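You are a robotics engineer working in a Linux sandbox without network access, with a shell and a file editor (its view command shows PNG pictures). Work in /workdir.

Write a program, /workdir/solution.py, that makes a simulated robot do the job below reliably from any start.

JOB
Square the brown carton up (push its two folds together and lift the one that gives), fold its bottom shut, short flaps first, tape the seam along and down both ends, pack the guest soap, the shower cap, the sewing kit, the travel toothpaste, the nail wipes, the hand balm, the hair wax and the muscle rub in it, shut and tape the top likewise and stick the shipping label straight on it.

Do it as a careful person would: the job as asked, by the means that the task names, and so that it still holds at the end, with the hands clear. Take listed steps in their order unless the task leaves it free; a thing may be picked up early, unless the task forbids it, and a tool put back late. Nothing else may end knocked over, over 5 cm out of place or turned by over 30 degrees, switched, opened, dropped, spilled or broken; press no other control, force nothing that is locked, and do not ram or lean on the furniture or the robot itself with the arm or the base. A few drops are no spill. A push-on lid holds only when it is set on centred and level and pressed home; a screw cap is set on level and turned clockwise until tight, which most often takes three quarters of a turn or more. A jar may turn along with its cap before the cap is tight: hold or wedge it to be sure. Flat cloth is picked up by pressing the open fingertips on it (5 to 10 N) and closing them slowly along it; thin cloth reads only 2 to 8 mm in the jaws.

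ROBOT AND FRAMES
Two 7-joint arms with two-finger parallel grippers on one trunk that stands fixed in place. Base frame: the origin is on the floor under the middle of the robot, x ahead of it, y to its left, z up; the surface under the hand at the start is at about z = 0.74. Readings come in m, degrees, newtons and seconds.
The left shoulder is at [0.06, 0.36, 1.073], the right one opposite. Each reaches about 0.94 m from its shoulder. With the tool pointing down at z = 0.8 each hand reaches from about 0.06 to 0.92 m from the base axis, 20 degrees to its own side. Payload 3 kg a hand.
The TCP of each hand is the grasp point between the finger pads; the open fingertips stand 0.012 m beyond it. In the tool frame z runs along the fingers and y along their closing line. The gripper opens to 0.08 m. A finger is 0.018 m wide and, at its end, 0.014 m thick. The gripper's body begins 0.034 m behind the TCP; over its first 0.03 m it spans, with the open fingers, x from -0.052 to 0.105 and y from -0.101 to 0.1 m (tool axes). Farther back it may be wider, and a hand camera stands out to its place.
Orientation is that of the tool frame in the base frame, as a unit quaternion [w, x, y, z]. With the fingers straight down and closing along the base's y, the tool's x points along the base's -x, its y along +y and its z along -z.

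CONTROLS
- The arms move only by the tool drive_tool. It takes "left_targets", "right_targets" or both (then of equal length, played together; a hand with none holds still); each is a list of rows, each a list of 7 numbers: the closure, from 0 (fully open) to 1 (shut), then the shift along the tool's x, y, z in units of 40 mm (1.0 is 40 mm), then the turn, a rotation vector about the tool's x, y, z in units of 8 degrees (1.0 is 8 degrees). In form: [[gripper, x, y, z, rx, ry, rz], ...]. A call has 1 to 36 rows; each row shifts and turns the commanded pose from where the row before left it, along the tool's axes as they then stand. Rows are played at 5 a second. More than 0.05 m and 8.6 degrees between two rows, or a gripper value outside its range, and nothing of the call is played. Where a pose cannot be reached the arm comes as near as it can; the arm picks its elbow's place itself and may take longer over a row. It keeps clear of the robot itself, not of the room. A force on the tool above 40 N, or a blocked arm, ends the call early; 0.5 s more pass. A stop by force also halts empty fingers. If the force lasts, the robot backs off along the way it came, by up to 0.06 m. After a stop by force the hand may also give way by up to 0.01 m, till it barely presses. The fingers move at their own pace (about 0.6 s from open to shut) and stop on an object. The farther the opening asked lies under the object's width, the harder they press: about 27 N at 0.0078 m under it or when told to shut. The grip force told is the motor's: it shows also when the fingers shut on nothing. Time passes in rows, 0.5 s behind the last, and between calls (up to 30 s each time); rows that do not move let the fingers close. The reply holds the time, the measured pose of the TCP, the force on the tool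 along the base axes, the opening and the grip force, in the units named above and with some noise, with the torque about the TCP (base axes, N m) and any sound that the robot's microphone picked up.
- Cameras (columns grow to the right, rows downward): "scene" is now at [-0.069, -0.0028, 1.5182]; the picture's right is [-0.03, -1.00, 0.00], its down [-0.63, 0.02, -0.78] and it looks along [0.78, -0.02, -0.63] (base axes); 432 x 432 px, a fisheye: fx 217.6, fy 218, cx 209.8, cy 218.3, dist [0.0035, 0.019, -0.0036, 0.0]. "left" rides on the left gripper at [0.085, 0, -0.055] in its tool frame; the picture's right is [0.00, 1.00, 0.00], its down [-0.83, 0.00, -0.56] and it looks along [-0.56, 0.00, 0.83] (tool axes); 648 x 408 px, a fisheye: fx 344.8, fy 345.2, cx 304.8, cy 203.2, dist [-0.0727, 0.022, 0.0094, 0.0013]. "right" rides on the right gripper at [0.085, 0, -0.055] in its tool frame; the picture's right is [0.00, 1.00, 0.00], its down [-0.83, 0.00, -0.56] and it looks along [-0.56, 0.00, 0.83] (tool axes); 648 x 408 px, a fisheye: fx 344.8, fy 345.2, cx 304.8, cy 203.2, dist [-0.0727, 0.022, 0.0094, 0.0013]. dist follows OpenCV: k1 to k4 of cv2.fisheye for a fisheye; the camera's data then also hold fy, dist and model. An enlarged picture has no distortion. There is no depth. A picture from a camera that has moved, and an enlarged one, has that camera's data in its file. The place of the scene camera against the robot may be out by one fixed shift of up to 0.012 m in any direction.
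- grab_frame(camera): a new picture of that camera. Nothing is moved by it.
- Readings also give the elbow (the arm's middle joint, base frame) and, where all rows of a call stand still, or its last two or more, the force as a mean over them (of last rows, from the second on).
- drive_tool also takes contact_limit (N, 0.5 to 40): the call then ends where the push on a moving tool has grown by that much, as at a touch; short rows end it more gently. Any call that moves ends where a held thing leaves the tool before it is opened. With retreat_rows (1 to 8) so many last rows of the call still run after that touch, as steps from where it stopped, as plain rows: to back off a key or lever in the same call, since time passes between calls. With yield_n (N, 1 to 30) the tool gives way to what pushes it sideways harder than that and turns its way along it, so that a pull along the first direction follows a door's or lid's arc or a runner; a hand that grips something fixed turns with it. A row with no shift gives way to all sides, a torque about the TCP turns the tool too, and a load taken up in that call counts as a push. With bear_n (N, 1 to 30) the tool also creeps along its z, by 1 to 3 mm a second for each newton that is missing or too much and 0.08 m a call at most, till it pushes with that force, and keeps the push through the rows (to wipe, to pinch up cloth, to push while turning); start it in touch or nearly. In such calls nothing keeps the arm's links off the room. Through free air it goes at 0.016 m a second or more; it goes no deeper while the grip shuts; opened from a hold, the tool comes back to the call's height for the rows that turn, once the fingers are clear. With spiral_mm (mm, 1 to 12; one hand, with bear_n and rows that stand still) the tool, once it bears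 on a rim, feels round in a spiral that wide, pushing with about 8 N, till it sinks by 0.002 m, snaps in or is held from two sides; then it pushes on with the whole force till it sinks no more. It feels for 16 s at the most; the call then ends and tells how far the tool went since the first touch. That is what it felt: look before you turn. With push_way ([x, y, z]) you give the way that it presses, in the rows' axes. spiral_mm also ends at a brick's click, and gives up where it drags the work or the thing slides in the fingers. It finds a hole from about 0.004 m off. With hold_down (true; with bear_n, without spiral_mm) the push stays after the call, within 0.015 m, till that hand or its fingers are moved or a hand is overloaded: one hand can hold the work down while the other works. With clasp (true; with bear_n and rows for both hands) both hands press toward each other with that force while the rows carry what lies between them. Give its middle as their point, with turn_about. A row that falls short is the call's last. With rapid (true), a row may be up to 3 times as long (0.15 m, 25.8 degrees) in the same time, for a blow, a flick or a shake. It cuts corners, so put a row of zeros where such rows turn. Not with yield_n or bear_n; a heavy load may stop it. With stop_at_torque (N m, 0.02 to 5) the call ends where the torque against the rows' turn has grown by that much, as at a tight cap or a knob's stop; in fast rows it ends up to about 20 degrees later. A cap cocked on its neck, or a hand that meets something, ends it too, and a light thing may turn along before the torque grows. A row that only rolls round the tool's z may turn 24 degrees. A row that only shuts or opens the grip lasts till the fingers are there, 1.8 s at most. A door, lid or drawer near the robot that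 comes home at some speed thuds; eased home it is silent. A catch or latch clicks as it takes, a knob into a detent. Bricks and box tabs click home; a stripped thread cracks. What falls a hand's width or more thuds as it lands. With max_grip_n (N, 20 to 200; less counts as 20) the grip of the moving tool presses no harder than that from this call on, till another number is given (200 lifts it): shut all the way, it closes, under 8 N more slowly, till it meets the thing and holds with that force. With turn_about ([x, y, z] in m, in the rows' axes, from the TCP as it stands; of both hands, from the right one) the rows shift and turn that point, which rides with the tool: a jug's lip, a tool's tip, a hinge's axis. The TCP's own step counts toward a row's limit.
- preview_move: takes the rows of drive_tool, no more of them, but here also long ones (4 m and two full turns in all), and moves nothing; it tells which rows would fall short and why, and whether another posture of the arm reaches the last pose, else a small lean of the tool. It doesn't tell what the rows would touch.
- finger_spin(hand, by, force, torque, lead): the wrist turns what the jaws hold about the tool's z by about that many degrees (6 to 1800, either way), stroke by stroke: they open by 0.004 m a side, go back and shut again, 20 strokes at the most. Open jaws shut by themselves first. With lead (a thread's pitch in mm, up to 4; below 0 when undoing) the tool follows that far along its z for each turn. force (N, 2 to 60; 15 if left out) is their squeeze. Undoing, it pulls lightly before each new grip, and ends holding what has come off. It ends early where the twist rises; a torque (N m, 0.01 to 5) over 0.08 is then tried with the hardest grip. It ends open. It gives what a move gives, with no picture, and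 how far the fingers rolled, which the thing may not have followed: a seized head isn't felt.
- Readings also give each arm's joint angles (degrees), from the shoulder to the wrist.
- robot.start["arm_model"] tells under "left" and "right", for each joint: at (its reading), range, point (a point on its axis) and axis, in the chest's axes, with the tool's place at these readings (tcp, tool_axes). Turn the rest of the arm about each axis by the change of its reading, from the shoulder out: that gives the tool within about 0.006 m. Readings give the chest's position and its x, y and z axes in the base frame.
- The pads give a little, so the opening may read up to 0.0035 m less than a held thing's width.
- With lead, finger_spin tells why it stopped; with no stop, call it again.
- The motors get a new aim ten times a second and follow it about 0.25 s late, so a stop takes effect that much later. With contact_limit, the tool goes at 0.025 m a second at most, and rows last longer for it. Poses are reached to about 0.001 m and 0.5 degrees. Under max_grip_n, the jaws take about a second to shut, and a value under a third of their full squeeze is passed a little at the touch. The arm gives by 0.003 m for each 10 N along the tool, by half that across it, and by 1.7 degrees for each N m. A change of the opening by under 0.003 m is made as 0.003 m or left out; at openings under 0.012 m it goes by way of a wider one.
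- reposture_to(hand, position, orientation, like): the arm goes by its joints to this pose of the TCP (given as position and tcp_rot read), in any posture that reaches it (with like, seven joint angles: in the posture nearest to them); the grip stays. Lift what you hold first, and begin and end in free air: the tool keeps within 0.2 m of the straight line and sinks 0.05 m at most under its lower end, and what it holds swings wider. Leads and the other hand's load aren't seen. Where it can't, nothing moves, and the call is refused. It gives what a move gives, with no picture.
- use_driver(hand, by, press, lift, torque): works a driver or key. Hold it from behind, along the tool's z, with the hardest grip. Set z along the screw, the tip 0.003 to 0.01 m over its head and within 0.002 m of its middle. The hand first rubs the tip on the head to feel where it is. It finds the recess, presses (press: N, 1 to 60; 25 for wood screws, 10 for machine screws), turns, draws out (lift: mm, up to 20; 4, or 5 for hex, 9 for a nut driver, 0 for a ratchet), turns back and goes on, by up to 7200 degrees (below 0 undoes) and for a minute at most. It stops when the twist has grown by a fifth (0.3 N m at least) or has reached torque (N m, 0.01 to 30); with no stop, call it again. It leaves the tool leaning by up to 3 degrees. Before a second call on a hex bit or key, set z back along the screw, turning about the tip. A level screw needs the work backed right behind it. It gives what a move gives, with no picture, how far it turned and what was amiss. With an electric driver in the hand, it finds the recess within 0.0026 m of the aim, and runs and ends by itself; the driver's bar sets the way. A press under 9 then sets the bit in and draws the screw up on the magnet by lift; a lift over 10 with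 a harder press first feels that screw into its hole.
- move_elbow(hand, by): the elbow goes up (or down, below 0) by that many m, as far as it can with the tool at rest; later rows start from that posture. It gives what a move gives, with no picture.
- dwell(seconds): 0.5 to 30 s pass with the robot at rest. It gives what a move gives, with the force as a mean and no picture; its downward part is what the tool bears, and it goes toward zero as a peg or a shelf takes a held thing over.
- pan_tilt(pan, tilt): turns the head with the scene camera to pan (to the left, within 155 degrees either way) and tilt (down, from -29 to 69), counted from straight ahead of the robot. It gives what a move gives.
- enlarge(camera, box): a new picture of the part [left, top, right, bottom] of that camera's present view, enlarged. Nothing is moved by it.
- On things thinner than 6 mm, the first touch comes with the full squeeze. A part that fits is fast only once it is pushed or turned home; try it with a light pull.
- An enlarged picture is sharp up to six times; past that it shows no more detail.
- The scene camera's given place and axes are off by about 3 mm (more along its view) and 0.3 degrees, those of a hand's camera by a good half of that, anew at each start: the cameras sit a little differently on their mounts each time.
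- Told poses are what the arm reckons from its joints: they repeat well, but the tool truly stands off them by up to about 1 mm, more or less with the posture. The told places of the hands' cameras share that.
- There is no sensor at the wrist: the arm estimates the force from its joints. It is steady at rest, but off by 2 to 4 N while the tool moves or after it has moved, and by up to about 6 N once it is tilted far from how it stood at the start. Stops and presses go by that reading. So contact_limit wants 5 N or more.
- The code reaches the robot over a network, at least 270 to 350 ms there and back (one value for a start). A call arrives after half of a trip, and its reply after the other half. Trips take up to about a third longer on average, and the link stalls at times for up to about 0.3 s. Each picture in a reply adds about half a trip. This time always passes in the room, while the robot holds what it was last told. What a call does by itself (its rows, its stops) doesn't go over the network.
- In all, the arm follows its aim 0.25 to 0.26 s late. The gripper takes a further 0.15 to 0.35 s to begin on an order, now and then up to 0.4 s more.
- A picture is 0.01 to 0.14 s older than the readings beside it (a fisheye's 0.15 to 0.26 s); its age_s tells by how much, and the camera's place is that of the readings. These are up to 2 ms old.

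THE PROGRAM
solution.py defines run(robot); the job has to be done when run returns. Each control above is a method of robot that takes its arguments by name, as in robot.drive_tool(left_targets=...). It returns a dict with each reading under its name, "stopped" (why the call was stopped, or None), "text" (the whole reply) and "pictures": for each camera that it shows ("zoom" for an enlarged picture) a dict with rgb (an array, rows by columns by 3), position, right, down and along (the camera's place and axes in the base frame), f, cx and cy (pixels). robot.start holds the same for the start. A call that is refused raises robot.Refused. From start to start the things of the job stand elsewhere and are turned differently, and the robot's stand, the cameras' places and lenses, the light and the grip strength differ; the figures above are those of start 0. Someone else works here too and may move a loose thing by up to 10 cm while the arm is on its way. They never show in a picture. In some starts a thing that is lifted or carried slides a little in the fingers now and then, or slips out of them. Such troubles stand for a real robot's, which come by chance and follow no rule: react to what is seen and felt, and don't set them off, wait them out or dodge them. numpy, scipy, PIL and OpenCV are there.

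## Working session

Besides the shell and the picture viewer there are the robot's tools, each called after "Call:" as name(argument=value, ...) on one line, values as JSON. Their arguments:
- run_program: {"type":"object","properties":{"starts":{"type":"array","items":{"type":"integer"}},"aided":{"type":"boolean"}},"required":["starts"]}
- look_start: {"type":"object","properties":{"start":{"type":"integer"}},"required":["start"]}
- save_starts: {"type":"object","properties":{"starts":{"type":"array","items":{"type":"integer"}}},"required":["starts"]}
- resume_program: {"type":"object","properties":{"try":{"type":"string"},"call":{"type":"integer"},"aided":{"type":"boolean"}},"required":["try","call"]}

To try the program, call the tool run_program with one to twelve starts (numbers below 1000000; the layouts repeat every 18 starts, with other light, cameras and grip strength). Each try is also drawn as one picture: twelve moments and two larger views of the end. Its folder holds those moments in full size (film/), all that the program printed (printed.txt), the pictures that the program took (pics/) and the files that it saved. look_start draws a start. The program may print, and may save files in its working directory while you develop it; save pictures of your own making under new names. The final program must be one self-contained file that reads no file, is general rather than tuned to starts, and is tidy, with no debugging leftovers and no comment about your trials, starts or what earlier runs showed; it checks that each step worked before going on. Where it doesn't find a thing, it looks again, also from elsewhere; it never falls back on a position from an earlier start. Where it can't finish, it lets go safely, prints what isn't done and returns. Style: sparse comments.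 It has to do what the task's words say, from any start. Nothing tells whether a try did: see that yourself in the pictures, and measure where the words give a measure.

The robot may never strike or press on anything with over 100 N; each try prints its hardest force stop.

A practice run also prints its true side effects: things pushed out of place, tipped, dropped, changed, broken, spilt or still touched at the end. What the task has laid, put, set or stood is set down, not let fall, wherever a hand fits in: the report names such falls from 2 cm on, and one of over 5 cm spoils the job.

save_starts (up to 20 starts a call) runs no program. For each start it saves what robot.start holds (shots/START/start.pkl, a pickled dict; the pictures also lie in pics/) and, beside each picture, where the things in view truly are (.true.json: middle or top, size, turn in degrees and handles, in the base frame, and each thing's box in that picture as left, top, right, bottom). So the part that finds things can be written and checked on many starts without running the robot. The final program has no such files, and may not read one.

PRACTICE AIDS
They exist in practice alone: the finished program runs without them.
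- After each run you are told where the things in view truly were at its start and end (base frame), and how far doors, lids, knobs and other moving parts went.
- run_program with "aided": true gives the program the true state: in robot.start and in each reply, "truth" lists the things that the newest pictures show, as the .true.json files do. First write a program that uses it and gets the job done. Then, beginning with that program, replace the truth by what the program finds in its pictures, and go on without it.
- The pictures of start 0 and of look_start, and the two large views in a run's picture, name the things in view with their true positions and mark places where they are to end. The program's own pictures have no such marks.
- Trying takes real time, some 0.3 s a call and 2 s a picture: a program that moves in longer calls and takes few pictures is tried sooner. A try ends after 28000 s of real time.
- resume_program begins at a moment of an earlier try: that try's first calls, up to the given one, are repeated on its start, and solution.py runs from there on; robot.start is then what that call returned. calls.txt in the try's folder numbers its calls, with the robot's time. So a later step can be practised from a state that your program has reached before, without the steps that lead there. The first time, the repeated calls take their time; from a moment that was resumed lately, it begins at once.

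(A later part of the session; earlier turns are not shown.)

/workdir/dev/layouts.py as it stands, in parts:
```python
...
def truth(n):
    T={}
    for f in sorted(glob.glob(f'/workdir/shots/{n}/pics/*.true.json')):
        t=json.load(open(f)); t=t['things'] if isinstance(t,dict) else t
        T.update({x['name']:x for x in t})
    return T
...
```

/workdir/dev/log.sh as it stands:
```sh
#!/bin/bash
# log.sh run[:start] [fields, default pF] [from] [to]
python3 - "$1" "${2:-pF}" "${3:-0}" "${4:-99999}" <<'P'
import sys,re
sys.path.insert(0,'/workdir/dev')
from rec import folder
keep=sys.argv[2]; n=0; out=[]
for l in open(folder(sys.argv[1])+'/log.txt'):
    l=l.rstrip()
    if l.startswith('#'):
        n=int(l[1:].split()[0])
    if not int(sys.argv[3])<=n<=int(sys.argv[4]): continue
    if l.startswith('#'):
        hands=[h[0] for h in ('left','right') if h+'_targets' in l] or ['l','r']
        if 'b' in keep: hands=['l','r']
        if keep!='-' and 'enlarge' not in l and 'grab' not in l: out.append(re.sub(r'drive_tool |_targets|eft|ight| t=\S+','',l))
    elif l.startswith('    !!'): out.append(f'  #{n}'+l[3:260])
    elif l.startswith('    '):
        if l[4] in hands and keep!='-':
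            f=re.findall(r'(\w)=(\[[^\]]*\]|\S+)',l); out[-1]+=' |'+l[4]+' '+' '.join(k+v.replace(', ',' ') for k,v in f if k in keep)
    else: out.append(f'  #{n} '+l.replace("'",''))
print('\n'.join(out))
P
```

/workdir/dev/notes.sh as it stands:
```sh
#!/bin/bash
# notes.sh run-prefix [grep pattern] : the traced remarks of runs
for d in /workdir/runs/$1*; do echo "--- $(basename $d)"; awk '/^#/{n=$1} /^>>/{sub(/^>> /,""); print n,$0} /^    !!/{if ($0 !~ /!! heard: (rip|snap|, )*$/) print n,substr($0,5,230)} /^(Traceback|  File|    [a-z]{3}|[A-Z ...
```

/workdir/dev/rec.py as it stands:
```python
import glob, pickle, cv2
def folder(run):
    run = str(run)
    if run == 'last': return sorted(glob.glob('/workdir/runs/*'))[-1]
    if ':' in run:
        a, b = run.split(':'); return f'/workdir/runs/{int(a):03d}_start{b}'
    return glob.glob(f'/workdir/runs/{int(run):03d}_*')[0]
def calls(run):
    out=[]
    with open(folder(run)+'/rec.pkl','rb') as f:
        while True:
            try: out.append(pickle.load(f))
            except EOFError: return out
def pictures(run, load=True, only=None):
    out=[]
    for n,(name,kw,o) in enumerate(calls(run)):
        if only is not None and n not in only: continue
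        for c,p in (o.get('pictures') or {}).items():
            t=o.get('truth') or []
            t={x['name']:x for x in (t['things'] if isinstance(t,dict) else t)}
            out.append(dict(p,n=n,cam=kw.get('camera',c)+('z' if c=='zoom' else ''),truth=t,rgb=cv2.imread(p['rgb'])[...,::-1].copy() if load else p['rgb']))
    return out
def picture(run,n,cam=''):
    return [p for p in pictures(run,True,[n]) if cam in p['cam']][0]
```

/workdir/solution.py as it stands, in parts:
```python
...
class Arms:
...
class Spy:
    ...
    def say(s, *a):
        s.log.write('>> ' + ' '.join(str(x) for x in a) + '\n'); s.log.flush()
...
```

View /tmp/b.png

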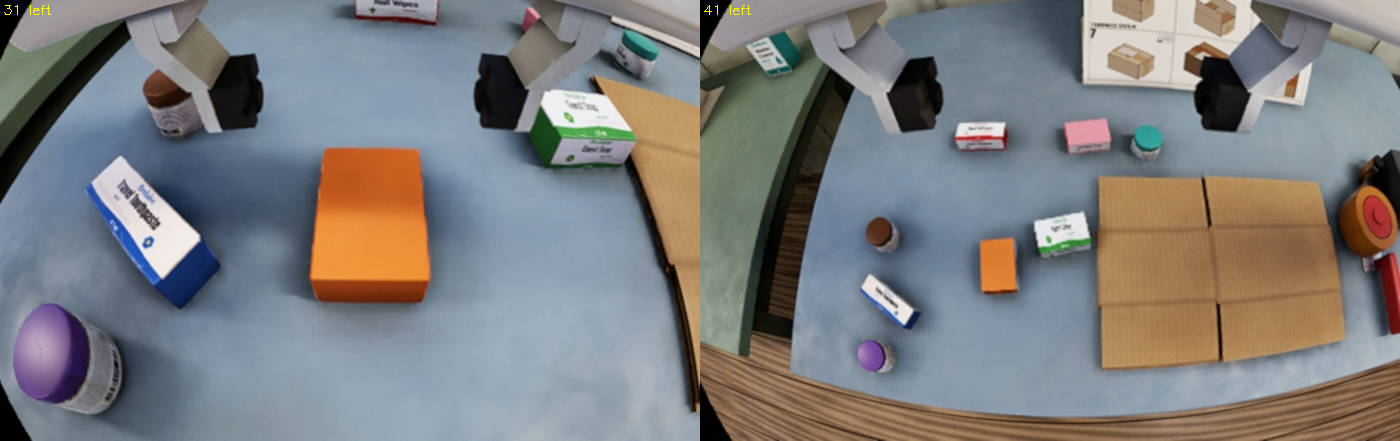

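View /tmp/a.png

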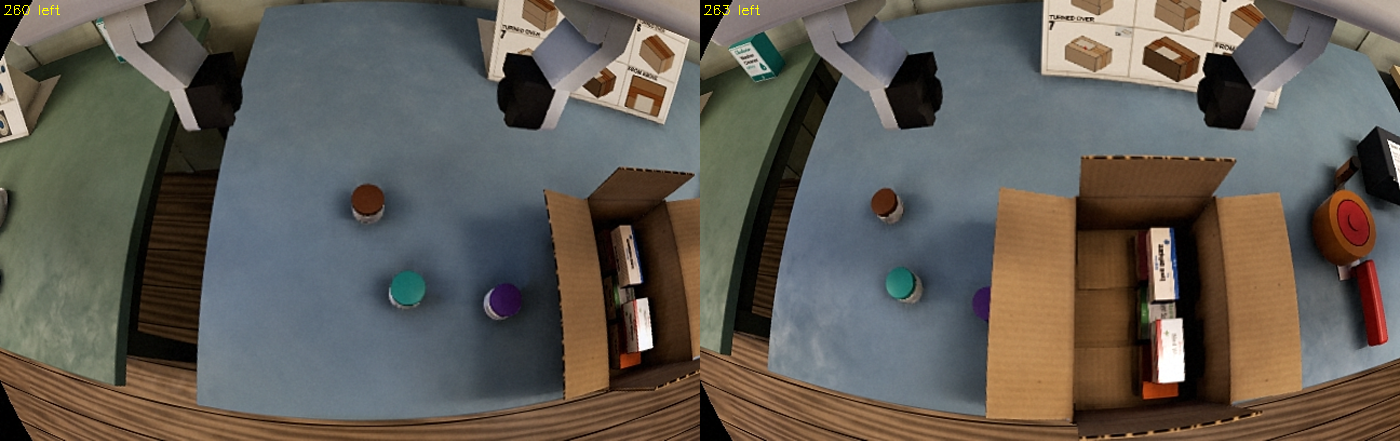

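```bash
cd /workdir; cat dev/exp.sh; cat dev/x13.py; cat dev/dbg.py; cat dev/trace.py
```

```text
#!/bin/bash
# exp.sh file : solution = src + Spy + an experiment that defines exp(r)
cd /workdir; cat src/*.py dev/dbg.py dev/$1 > solution.py
cat >> solution.py <<'P'

def run(robot):
    import traceback
    r = Spy(robot)
    try: exp(r)
    except Exception: r.say('CRASH', traceback.format_exc()[-900:])
P
python3 -m py_compile solution.py
def exp(r):
    j=Job(r); a=j.arms; j.survey(); j.carton=raised(j.spot,TOP); j.height=TOP
    a.travel(1,left=tool((.5,.45,1.05)))
    def look(tag,cam=False):
        r.grab_frame(camera='scene'); g=r.fresh.get('red tape gun')
        if cam: r.grab_frame(camera='right')
        G=a.pose('right')@inverse(GUN_GRIP)
        r.say(tag,g and (apply(inverse(G),g['centre']).round(4),g['centre'],g['yaw'],g.get('tilt')),a.width('right'),a.now['right_force'],a.now['right_ft_torque'])
    for i in range(4):
        try:
            j.take_gun(); r.say('tilt',j.gun_grip()[1]); look('up',1)
            above=j.carton@rolling(END+ROLLER_RADIUS+.013,TOP+.028,0)@inverse(ROLLER)
            A,B=a.aim['right'],shift(0,-.15,0)@above
            if i%2:
                for s in (.2,.4,.6,.8,1): a.go(right=blend(A,B,s)); look(s)
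            else: a.go(right=B); look(1)
            a.go(right=above); look('above',1)
        except Trouble as e: r.say('TROUBLE',e); look('lost',1)
        try: j.attempt(j.put_gun_back,1)
        except Trouble as e: r.say('TROUBLE',e); j.held=None
        look('back')
import pickle, time, os, sys, glob, shutil
np.set_printoptions(precision=4, suppress=True, linewidth=200)
REPLAY = None
class Spy:
    """development wrapper: logs every call, keeps the truth, replays an earlier try's replies"""
    def __init__(s, robot):
        s._r = robot; s.start = robot.start; s.Refused = robot.Refused; s.n = 0; s.truth = {}; s.fresh = {}; s.log = open('log.txt', 'w'); s.t0 = time.time(); s.t = 0
        s.old, s.upto = (glob.glob(f'/workdir/runs/{REPLAY[0]}*')[0], REPLAY[1]) if REPLAY else (None, 0)
        os.makedirs('p', exist_ok=True); s.rec = open('rec.pkl', 'wb'); s.past = []
        if s.old:
            with open(s.old + '/rec.pkl', 'rb') as f:
                s.past = [pickle.load(f) for _ in range(s.upto + 1)]
            s.start = s._full(s.past[0][2])
        s._keep('start', {}, s.start, s.past[0][2] if s.old else None); s._take(s.start)
    def _full(s, o):
        o = dict(o)
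        if o.get('pictures'):
            o['pictures'] = {c: dict(p, rgb=cv2.imread(glob.glob(p['rgb'])[0])[..., ::-1].copy()) for c, p in o['pictures'].items()}
        return o
    def _keep(s, name, kw, o, thin=None):
        if thin is None:
            thin = dict(o)
            if o.get('pictures'):
                thin['pictures'] = {}
                for c, p in o['pictures'].items():
                    cv2.imwrite(f'p/{s.n:03d}_{c}.png', p['rgb'][..., ::-1], [cv2.IMWRITE_PNG_COMPRESSION, 1])
                    thin['pictures'][c] = dict(p, rgb=s._home() + f'/p/{s.n:03d}_{c}.png')
        pickle.dump((name, kw, thin), s.rec); s.rec.flush()
    def _home(s):
        return os.getcwd()
    def _take(s, o):
        t = o.get('truth')
        if t:
            s.fresh = {x['name']: x for x in (t['things'] if isinstance(t, dict) else t)}
            s.truth.update(s.fresh)
    def __getattr__(s, name):
        f = getattr(s._r, name)
        def call(**kw):
            s.n += 1
            if s.n <= s.upto:
                name0, kw0, thin = s.past[s.n]; o = s._full(thin)
                if name0 != name: raise RuntimeError(f'replay mismatch at {s.n}: {name0} vs {name}')
                if repr(kw0) != repr(kw): s.say('REPLAY DIFFERS at', s.n)
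                s._keep(name0, kw0, o, thin)
            else:
                o = f(**kw); s._keep(name, kw, o)
            if o.get('pictures'): s._take(o)
            s.t = o.get('t', s.t)
            line = f"#{s.n} t={s.t} {name} " + ' '.join(f"{k}={len(v) if 'targets' in k else v}" for k, v in kw.items())
            if 'left_position' in o:
                for h in ('left', 'right'):
                    w_, x_, y_, z_ = o[h+'_tcp_rot']; Z = Rotation.from_quat([x_, y_, z_, w_]).as_matrix()[:, 2]
                    line += f"\n    {h[0]} p={o[h+'_position']} z={np.round(Z,2).tolist()} F={o[h+'_force']} M={o[h+'_ft_torque']} w={o[h+'_width']} g={o[h+'_gripper_force']} q={o[h+'_joint angles']}"
                known = ('stops so far', 't:', 'left_', 'right_', 'chest', 'head', 'left joints', 'right joints')
                extra = [l for l in o['text'].split('\n') if not l.startswith(known)]
                if extra or o['stopped']: line += f"\n    !! " + ' | '.join(extra)
            s.log.write(line + '\n'); s.log.flush()
            return o
        return call
    def say(s, *a):
        s.log.write('>> ' + ' '.join(str(x) for x in a) + '\n'); s.log.flush()
    def parts(s):
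        short = lambda k: k.replace('brown carton ', '').replace(' flap', '').replace('bottom', 'B').replace('top', 'T')
        s.say({short(k): v['now'] for k, v in s.fresh.items() if 'now' in v}, {k[-6:]: (v.get('centre'), v.get('yaw'), v.get('tilt')) for k, v in s.fresh.items() if k in ('brown carton',)})
import traceback
_Job, _run, _explains = Job, run, Evidence.explains
STOP_AFTER = None
def _e(P, t, dy=0, per=360):
    if P is None or t is None: return 'none'
    c = t.get('centre') or t['top']
    return f"({(P[0,3]-c[0])*1e3:.1f} {(P[1,3]-c[1])*1e3:.1f} {wrap(yaw_of(P)-t['yaw']-dy,per):.1f})"
class Stop(BaseException): pass
def _wrap(name, after=None):
    f = getattr(_Job, name)
    def g(s, *a, **k):
        r = s.arms.robot
        if after is None: r.say('==', name, *[x.name for x in a if hasattr(x, 'name')], f't={r.t}')
        try: out = f(s, *a, **k)
        except Trouble as e:
            if not getattr(e, 'told', 0): r.say('TROUBLE in', name, e); e.told = 1
            raise
        if after: after(s, r, *a)
        if name == STOP_AFTER: raise Stop
        return out
    g.__name__ = name; g.__doc__ = f.__doc__; setattr(_Job, name, g)
def _goods(s, r, *a): r.say('goods', ' '.join(g.name[-4:] + _e(g.pose, r.truth.get(g.name), 0, .01 if g.round else 180) for g in s.goods))
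def _survey(s, r): r.say('survey gun', _e(s.gun, r.truth.get('red tape gun')), 'label', _e(s.label, r.truth.get('shipping label'), 90), 'flat', _e(s.tube, r.truth.get('brown carton'), 90), round(s.angle), 'spot', s.spot[:2, 3])
def _tube(s, r): r.say('tube', s.tube[:2, 3], round(yaw_of(s.tube), 1), _e(s.tube, r.fresh.get('brown carton'), 90), round(s.angle), 'true', [v['now'] for k, v in r.fresh.items() if k.endswith(('left wall', 'right wall'))])
def _carton(s, r, *a):
    t = r.truth.get('brown carton'); e = ''
    if t:
        b = r.truth.get('brown carton back wall'); c = (np.array(t['centre']) + b['centre']) / 2 if b else t['centre']
        e = _e(s.carton, dict(centre=list(c), yaw=t['yaw']), 0, 180) + f" z={c[2]:.3f}"
    end = 'top' if s.height == TOP else 'bottom'
    r.say('carton', s.carton[:2, 3], round(yaw_of(s.carton), 1), e, s.flaps.round(), 'true', {k.split()[2][0]: round(v['now']) for k, v in r.fresh.items() if k.endswith(end + ' flap')})
def _approach(s, r, g, h, p, o): r.say('at', g.name, h, 'lean', round(np.degrees(np.arccos(min(1, -p[2, 2])))), _e(g.pose, r.truth.get(g.name), 0, .01 if g.round else 180))
def _gun(s, r): r.say('gun', _e(s.gun, r.fresh.get('red tape gun')))
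for _n, _a in dict(see_goods=_goods, survey=_survey, look_at_tube=_tube, look_at_carton=_carton, approach=_approach, take_gun=_gun).items(): _wrap(_n, _a)
for _n in 'let_go look_again make_room slide_flat bend_open stand_up fold_short_bottom straighten fold_long_bottom shut_bottom turn_over splay pack put_in push_carton recentre put_gun_back fold_short_top shut_top tape stick_label'.split(): _wrap(_n)
def run(robot):
    r = Spy(robot)
    def explains(s, parts):
        ok = _explains(s, parts)
        dbg = s.agreement(parts), s.covered(parts) / (sum(l[l > 0].sum() for l in s.layers) + 20)
        if min(dbg) < .7: r.say('explains', np.round(dbg, 2), ok)
        return ok
    Evidence.explains = explains
    global fold_height
    _fh = fold_height
    def fold_height(*a):
        h = _fh(*a); r.say('fold_height', round(h * 1e3, 1)); return h
    try: _run(r)
    except Stop: pass
    except Exception: r.say('CRASH', traceback.format_exc()[-700:])
    r.say('END t=', r.t)
```

```bash
cd /workdir; cp runs/087_start53/solution.py /tmp/s87.py; python3 - <<'P'
s=open('/tmp/s87.py').read()
s=s.replace("REPLAY = None","REPLAY = ('087_start53', 387)")
s+='''
_go = Arms.go
def go(s, *a, **k):
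    _go(s, *a, **k)
    r = s.robot
    if 387 < r.n < 460:
        r.grab_frame(camera='left'); r.enlarge(camera='scene', box=[150, 150, 300, 300])
        t = r.truth.get('shipping label'); r.say('label', t and {k: t[k] for k in t if k in ('centre', 'yaw', 'tilt', 'size')}, 'fresh' if 'shipping label' in r.fresh else 'old')
Arms.go = go
'''
open('solution.py','w').write(s)
P
python3 -m py_compile solution.py; head -3 runs/087_start53/calls.txt; sed -n '385,392p' runs/087_start53/calls.txt | cut -c1-150
```

```text
1 2.3 s drive_tool
2 2.6 s grab_frame
3 3.3 s grab_frame
385 880.1 s drive_tool
386 882.0 s drive_tool
387 884.0 s drive_tool
388 886.2 s drive_tool
389 889.8 s drive_tool
390 893.0 s drive_tool
391 899.8 s drive_tool
392 904.0 s drive_tool
```

Call:
resume_program(try="087_start53", call=387, aided=true)

```text
start 53: the program ran to its end; ended at 1003 s after 77 calls; force stops 0; side effects: guest soap was let fall 4 cm into its place; shower cap was let fall 4 cm into its place; sewing kit was let fall 3 cm into its place; hand balm was let fall 3 cm into its place; hair wax was let fall 4 cm into its place; picture: runs/089_start53/film.png
truly, at the start (base frame, m): brown carton middle [0.705, 0.035, 0.742], turned -90.0 degrees; guest soap middle [0.786, 0.293, 0.753], turned 46.0 degrees; brown carton inside top [0.66, 0.035, 0.818], turned -90.0 degrees; shower cap middle [0.806, 0.185, 0.752], turned -95.0 degrees; sewing kit middle [0.642, 0.292, 0.751], turned -176.0 degrees; travel toothpaste middle [0.894, 0.299, 0.753], turned -99.0 degrees; nail wipes middle [0.886, 0.202, 0.755], turned 52.0 degrees; hand balm middle [0.763, 0.405, 0.758], turned -5.0 degrees; hair wax middle [0.552, 0.387, 0.758], turned 160.0 degrees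; muscle rub middle [0.693, 0.42, 0.758], turned 9.0 degrees; shipping label middle [0.795, -0.455, 0.815], turned -90.0 degrees; brown carton back bottom flap middle [0.616, -0.115, 0.751], turned to 0.0 degrees (shut 90.0, open 0.0); brown carton front bottom flap middle [0.616, 0.035, 0.742], turned to 0.0 degrees (shut 90.0, open 0.0); brown carton left bottom flap middle [0.62, 0.07, 0.748], turned to 0.0 degrees (shut 90.0, open 0.0); brown carton back wall middle [0.705, -0.115, 0.751], turned to 178.0 degrees (shut 90.0, open 0.0); brown carton left wall middle [0.705, 0.07, 0.748], turned to 2.0 degrees (shut 90.0, open 0.0)
truly, at the end (base frame, m): brown carton middle [0.636, 0.093, 0.792], turned 1.0 degrees; shipping label middle [0.645, -0.019, 0.845], turned -88.0 degrees; brown carton back top flap middle [0.645, -0.022, 0.843], turned to 90.1 degrees (shut 90.0, open 0.0); brown carton front top flap middle [0.637, 0.055, 0.843], turned to 90.1 degrees (shut 90.0, open 0.0); brown carton left top flap middle [0.567, 0.017, 0.839], turned to 89.8 degrees (shut 90.0, open 0.0); brown carton back wall middle [0.646, -0.06, 0.792], turned to 92.5 degrees (shut 90.0, open 0.0); brown carton left wall middle [0.529, 0.014, 0.792], turned to 87.5 degrees (shut 90.0, open 0.0); red tape gun middle [0.717, -0.317, 0.769], turned 1.0 degrees
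truly, parts that move: brown carton back bottom flap turns from 90 (shut) to 0 (open) degrees: 0 at the start, 0 to 90.3 on the way, 90 at the end; brown carton front bottom flap turns from 90 (shut) to 0 (open) degrees: 0 at the start, -0.8 to 90.3 on the way, 90 at the end; brown carton left bottom flap turns from 90 (shut) to 0 (open) degrees: 0 at the start, 0 to 163.9 on the way, 89.7 at the end; brown carton back wall turns from 90 (shut) to 0 (open) degrees: 178 at the start, 45 to 178 on the way, 92.5 at the end; brown carton left wall turns from 90 (shut) to 0 (open) degrees: 2 at the start, 2 to 135 on the way, 87.5 at the end; brown carton back top flap turns from 90 (shut) to 0 (open) degrees: 0 at the start, -141 to 90.3 on the way, 90.1 at the end; brown carton left top flap turns from 90 (shut) to 0 (open) degrees: 0 at the start, 0 to 107.5 on the way, 89.8 at the end; brown carton front top flap turns from 90 (shut) to 0 (open) degrees: 0 at the start, -135.9 to 90.3 on the way, 90.1 at the end
```

```bash
cd /workdir; dev/notes.sh 089 'label|TROUBLE' | tail -32 | cut -c1-160; dev/log.sh 089 pF 388 440 | grep -v '>>' | cut -c1-120; python3 dev/show.py 089 3 600 402 403 408 409 414 415 420 421 423
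```

```text
--- 089_start53
#6 survey gun (1.2 1.1 -0.3) label (-0.8 1.0 -0.4) flat (-1.2 0.9 0.2) 0 spot [0.645  0.0201]
#177 TROUBLE in put_in the guest soap is not well gripped
TROUBLE in put_in the guest soap is not well gripped
#197 TROUBLE in put_in stopped in row 4 (left hand): the held thing left the tool; the commanded pose is now the measured one
TROUBLE in put_in stopped in row 4 (left hand): the held thing left the tool; the commanded pose is now the measured one
#381 == stick_label t=868.1
#390 label {centre: [0.798, -0.455, 0.826], size: [0.076, 0.114, 0.0], yaw: -90.0, tilt: 1} fresh
#393 label {centre: [0.756, -0.455, 0.918], size: [0.076, 0.114, 0.0], yaw: -90.0, tilt: 46} fresh
#396 label {centre: [0.6, -0.4, 0.969], size: [0.076, 0.114, 0.0], yaw: -70.0, tilt: 90} fresh
#399 label {centre: [0.599, -0.3, 0.969], size: [0.076, 0.114, 0.0], yaw: 150.0, tilt: 90} fresh
#402 label {centre: [0.671, -0.012, 0.948], size: [0.076, 0.114, 0.0], yaw: -89.0, tilt: 47} fresh
#405 label {centre: [0.671, -0.012, 0.949], size: [0.076, 0.114, 0.0], yaw: -89.0, tilt: 47} fresh
#408 label {centre: [0.655, -0.012, 0.861], size: [0.076, 0.114, 0.0], yaw: -89.0, tilt: 1} fresh
#411 label {centre: [0.655, -0.012, 0.861], size: [0.076, 0.114, 0.0], yaw: -89.0, tilt: 1} fresh
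#414 label {centre: [0.655, -0.012, 0.861], size: [0.076, 0.114, 0.0], yaw: -89.0, tilt: 1} fresh
#417 label {centre: [0.652, -0.012, 0.859], size: [0.076, 0.114, 0.0], yaw: -89.0, tilt: 0} fresh
#420 label {centre: [0.646, -0.012, 0.845], size: [0.076, 0.114, 0.0], yaw: -89.0, tilt: 0} fresh
#423 label {centre: [0.646, -0.012, 0.845], size: [0.076, 0.114, 0.0], yaw: -89.0, tilt: 0} fresh
#426 label {centre: [0.646, -0.012, 0.845], size: [0.076, 0.114, 0.0], yaw: -89.0, tilt: 0} fresh
#429 label {centre: [0.645, -0.018, 0.845], size: [0.076, 0.114, 0.0], yaw: -87.0, tilt: 0} fresh
#432 label {centre: [0.645, -0.019, 0.845], size: [0.076, 0.114, 0.0], yaw: -88.0, tilt: 0} fresh
#435 label {centre: [0.645, -0.019, 0.845], size: [0.076, 0.114, 0.0], yaw: -88.0, tilt: 0} fresh
#438 label {centre: [0.645, -0.019, 0.845], size: [0.076, 0.114, 0.0], yaw: -88.0, tilt: 0} fresh
#441 label {centre: [0.645, -0.019, 0.845], size: [0.076, 0.114, 0.0], yaw: -88.0, tilt: 0} fresh
#444 label {centre: [0.645, -0.019, 0.845], size: [0.076, 0.114, 0.0], yaw: -88.0, tilt: 0} fresh
#447 label {centre: [0.645, -0.019, 0.845], size: [0.076, 0.114, 0.0], yaw: -88.0, tilt: 0} fresh
#450 label {centre: [0.645, -0.019, 0.845], size: [0.076, 0.114, 0.0], yaw: -88.0, tilt: 0} fresh
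#453 label {centre: [0.645, -0.019, 0.845], size: [0.076, 0.114, 0.0], yaw: -88.0, tilt: 0} fresh
#456 label {centre: [0.645, -0.019, 0.845], size: [0.076, 0.114, 0.0], yaw: -88.0, tilt: 0} fresh
#459 label {centre: [0.645, -0.019, 0.845], size: [0.076, 0.114, 0.0], yaw: -88.0, tilt: 0} fresh
#388 r=4 |r p[0.7502 -0.4535 0.8338] F[-2.3 -1.2 0.7]
#391 r=14 |r p[0.7204 -0.4539 0.9529] F[-1.4 -2.3 -0.1]
#394 r=12 |r p[0.5996 -0.4 1.0199] F[-1.8 0.0 1.0]
#397 r=30 |r p[0.6004 -0.3 1.0204] F[-1.1 -0.7 2.1]
#400 r=17 |r p[0.6359 -0.0117 0.9845] F[-1.4 -1.9 -0.3]
#403 l=18 |l p[0.7197 0.117 0.9094] F[-3.9 0.8 0.6]
#406 r=18 |r p[0.6108 -0.0114 0.872] F[2.8 -0.8 10.8]
#409 l=6 |l p[0.7199 0.0168 0.8721] F[-1.8 -0.2 1.1]
#412 l=4 |l p[0.7193 0.0159 0.8603] F[-5.4 -0.3 8.7]
#415 r=4 |r p[0.61 -0.0102 0.8721] F[-1.9 -0.4 -0.8]
#418 r=14 |r p[0.5668 -0.012 0.8701] F[-2.1 -1.7 -0.2]
#421 r=23 |r p[0.5995 -0.2999 1.0206] F[-1.2 0.6 0.0]
#424 l=1 |l p[0.7195 0.0158 0.8697] F[-3.1 -0.4 0.3]
#427 l=7 |l p[0.6683 -0.0039 0.8681] F[-4.8 -1.4 -0.2]
#430 l=4 |l p[0.6686 -0.0034 0.8602] F[-5.4 1.6 9.2]
#433 l=2 |l p[0.6683 -0.0044 0.8686] F[-3.8 -1.6 -0.5]
#436 l=3 |l p[0.6545 -0.004 0.8684] F[-4.1 -2.5 1.4]
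#439 l=4 |l p[0.6548 -0.0038 0.8604] F[-5.6 -0.8 11.2]
5
```

View /tmp/a.png

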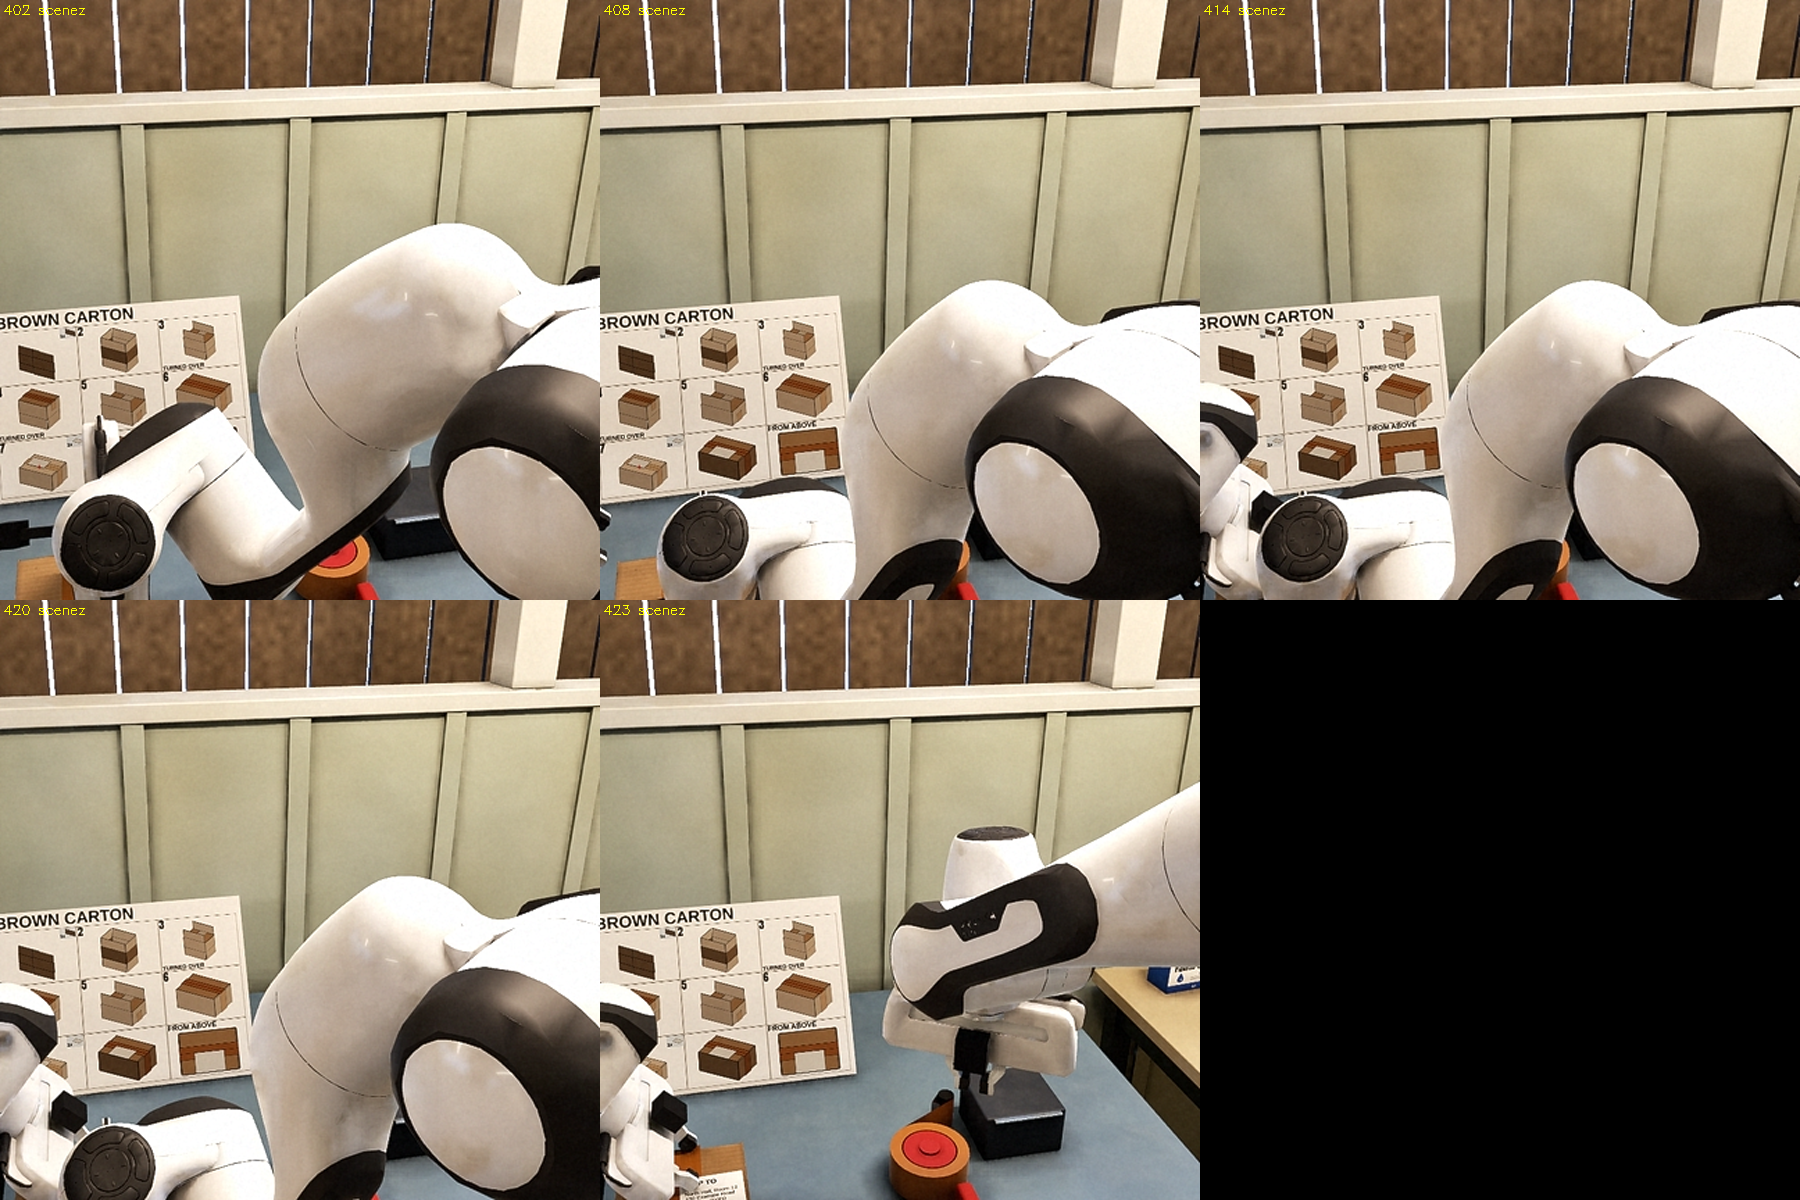

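```bash
cd /workdir; dev/log.sh 087:53 pF 400 414 | cut -c1-120; python3 dev/show.py 089 3 600 404 407 410 413 416 419 425 428 431
```

```text
#400 l=1 |l p[0.7199 0.0161 0.87] F[-3.7 0.5 -0.6]
#401 l=7 |l p[0.6686 -0.004 0.8684] F[-3.5 -1.2 2.2]
#402 l=4 |l p[0.6693 -0.0034 0.8599] F[-3.8 0.3 11.4]
#403 l=2 |l p[0.6683 -0.004 0.868] F[-2.4 0.4 1.9]
#404 l=3 |l p[0.6543 -0.0044 0.8682] F[-2.0 -1.3 0.9]
#405 l=4 |l p[0.6548 -0.004 0.8602] F[-5.3 -0.1 8.8]
#406 l=2 |l p[0.6547 -0.0034 0.8681] F[-3.6 -0.8 0.5]
#407 l=3 |l p[0.641 -0.0043 0.8681] F[-2.5 -1.4 1.5]
#408 l=4 |l p[0.6406 -0.0042 0.8601] F[-4.9 -1.0 9.9]
#409 l=2 |l p[0.6405 -0.0042 0.8688] F[-3.2 -2.5 1.4]
#410 l=3 |l p[0.627 -0.0046 0.8682] F[-4.0 -0.6 1.6]
#411 l=4 |l p[0.6272 -0.004 0.86] F[-5.2 0.4 8.0]
#412 l=2 |l p[0.6263 -0.0044 0.869] F[-3.7 -0.3 1.1]
#413 l=5 |l p[0.6264 0.0964 0.9691] F[-3.2 -1.7 2.3]
#414 l=22 r=22 |l p[0.5149 0.2405 1.0505] F[-1.3 -2.3 0.9] |r p[0.5155 -0.1997 1.0506] F[-3.4 -1.8 0.2]
9
```

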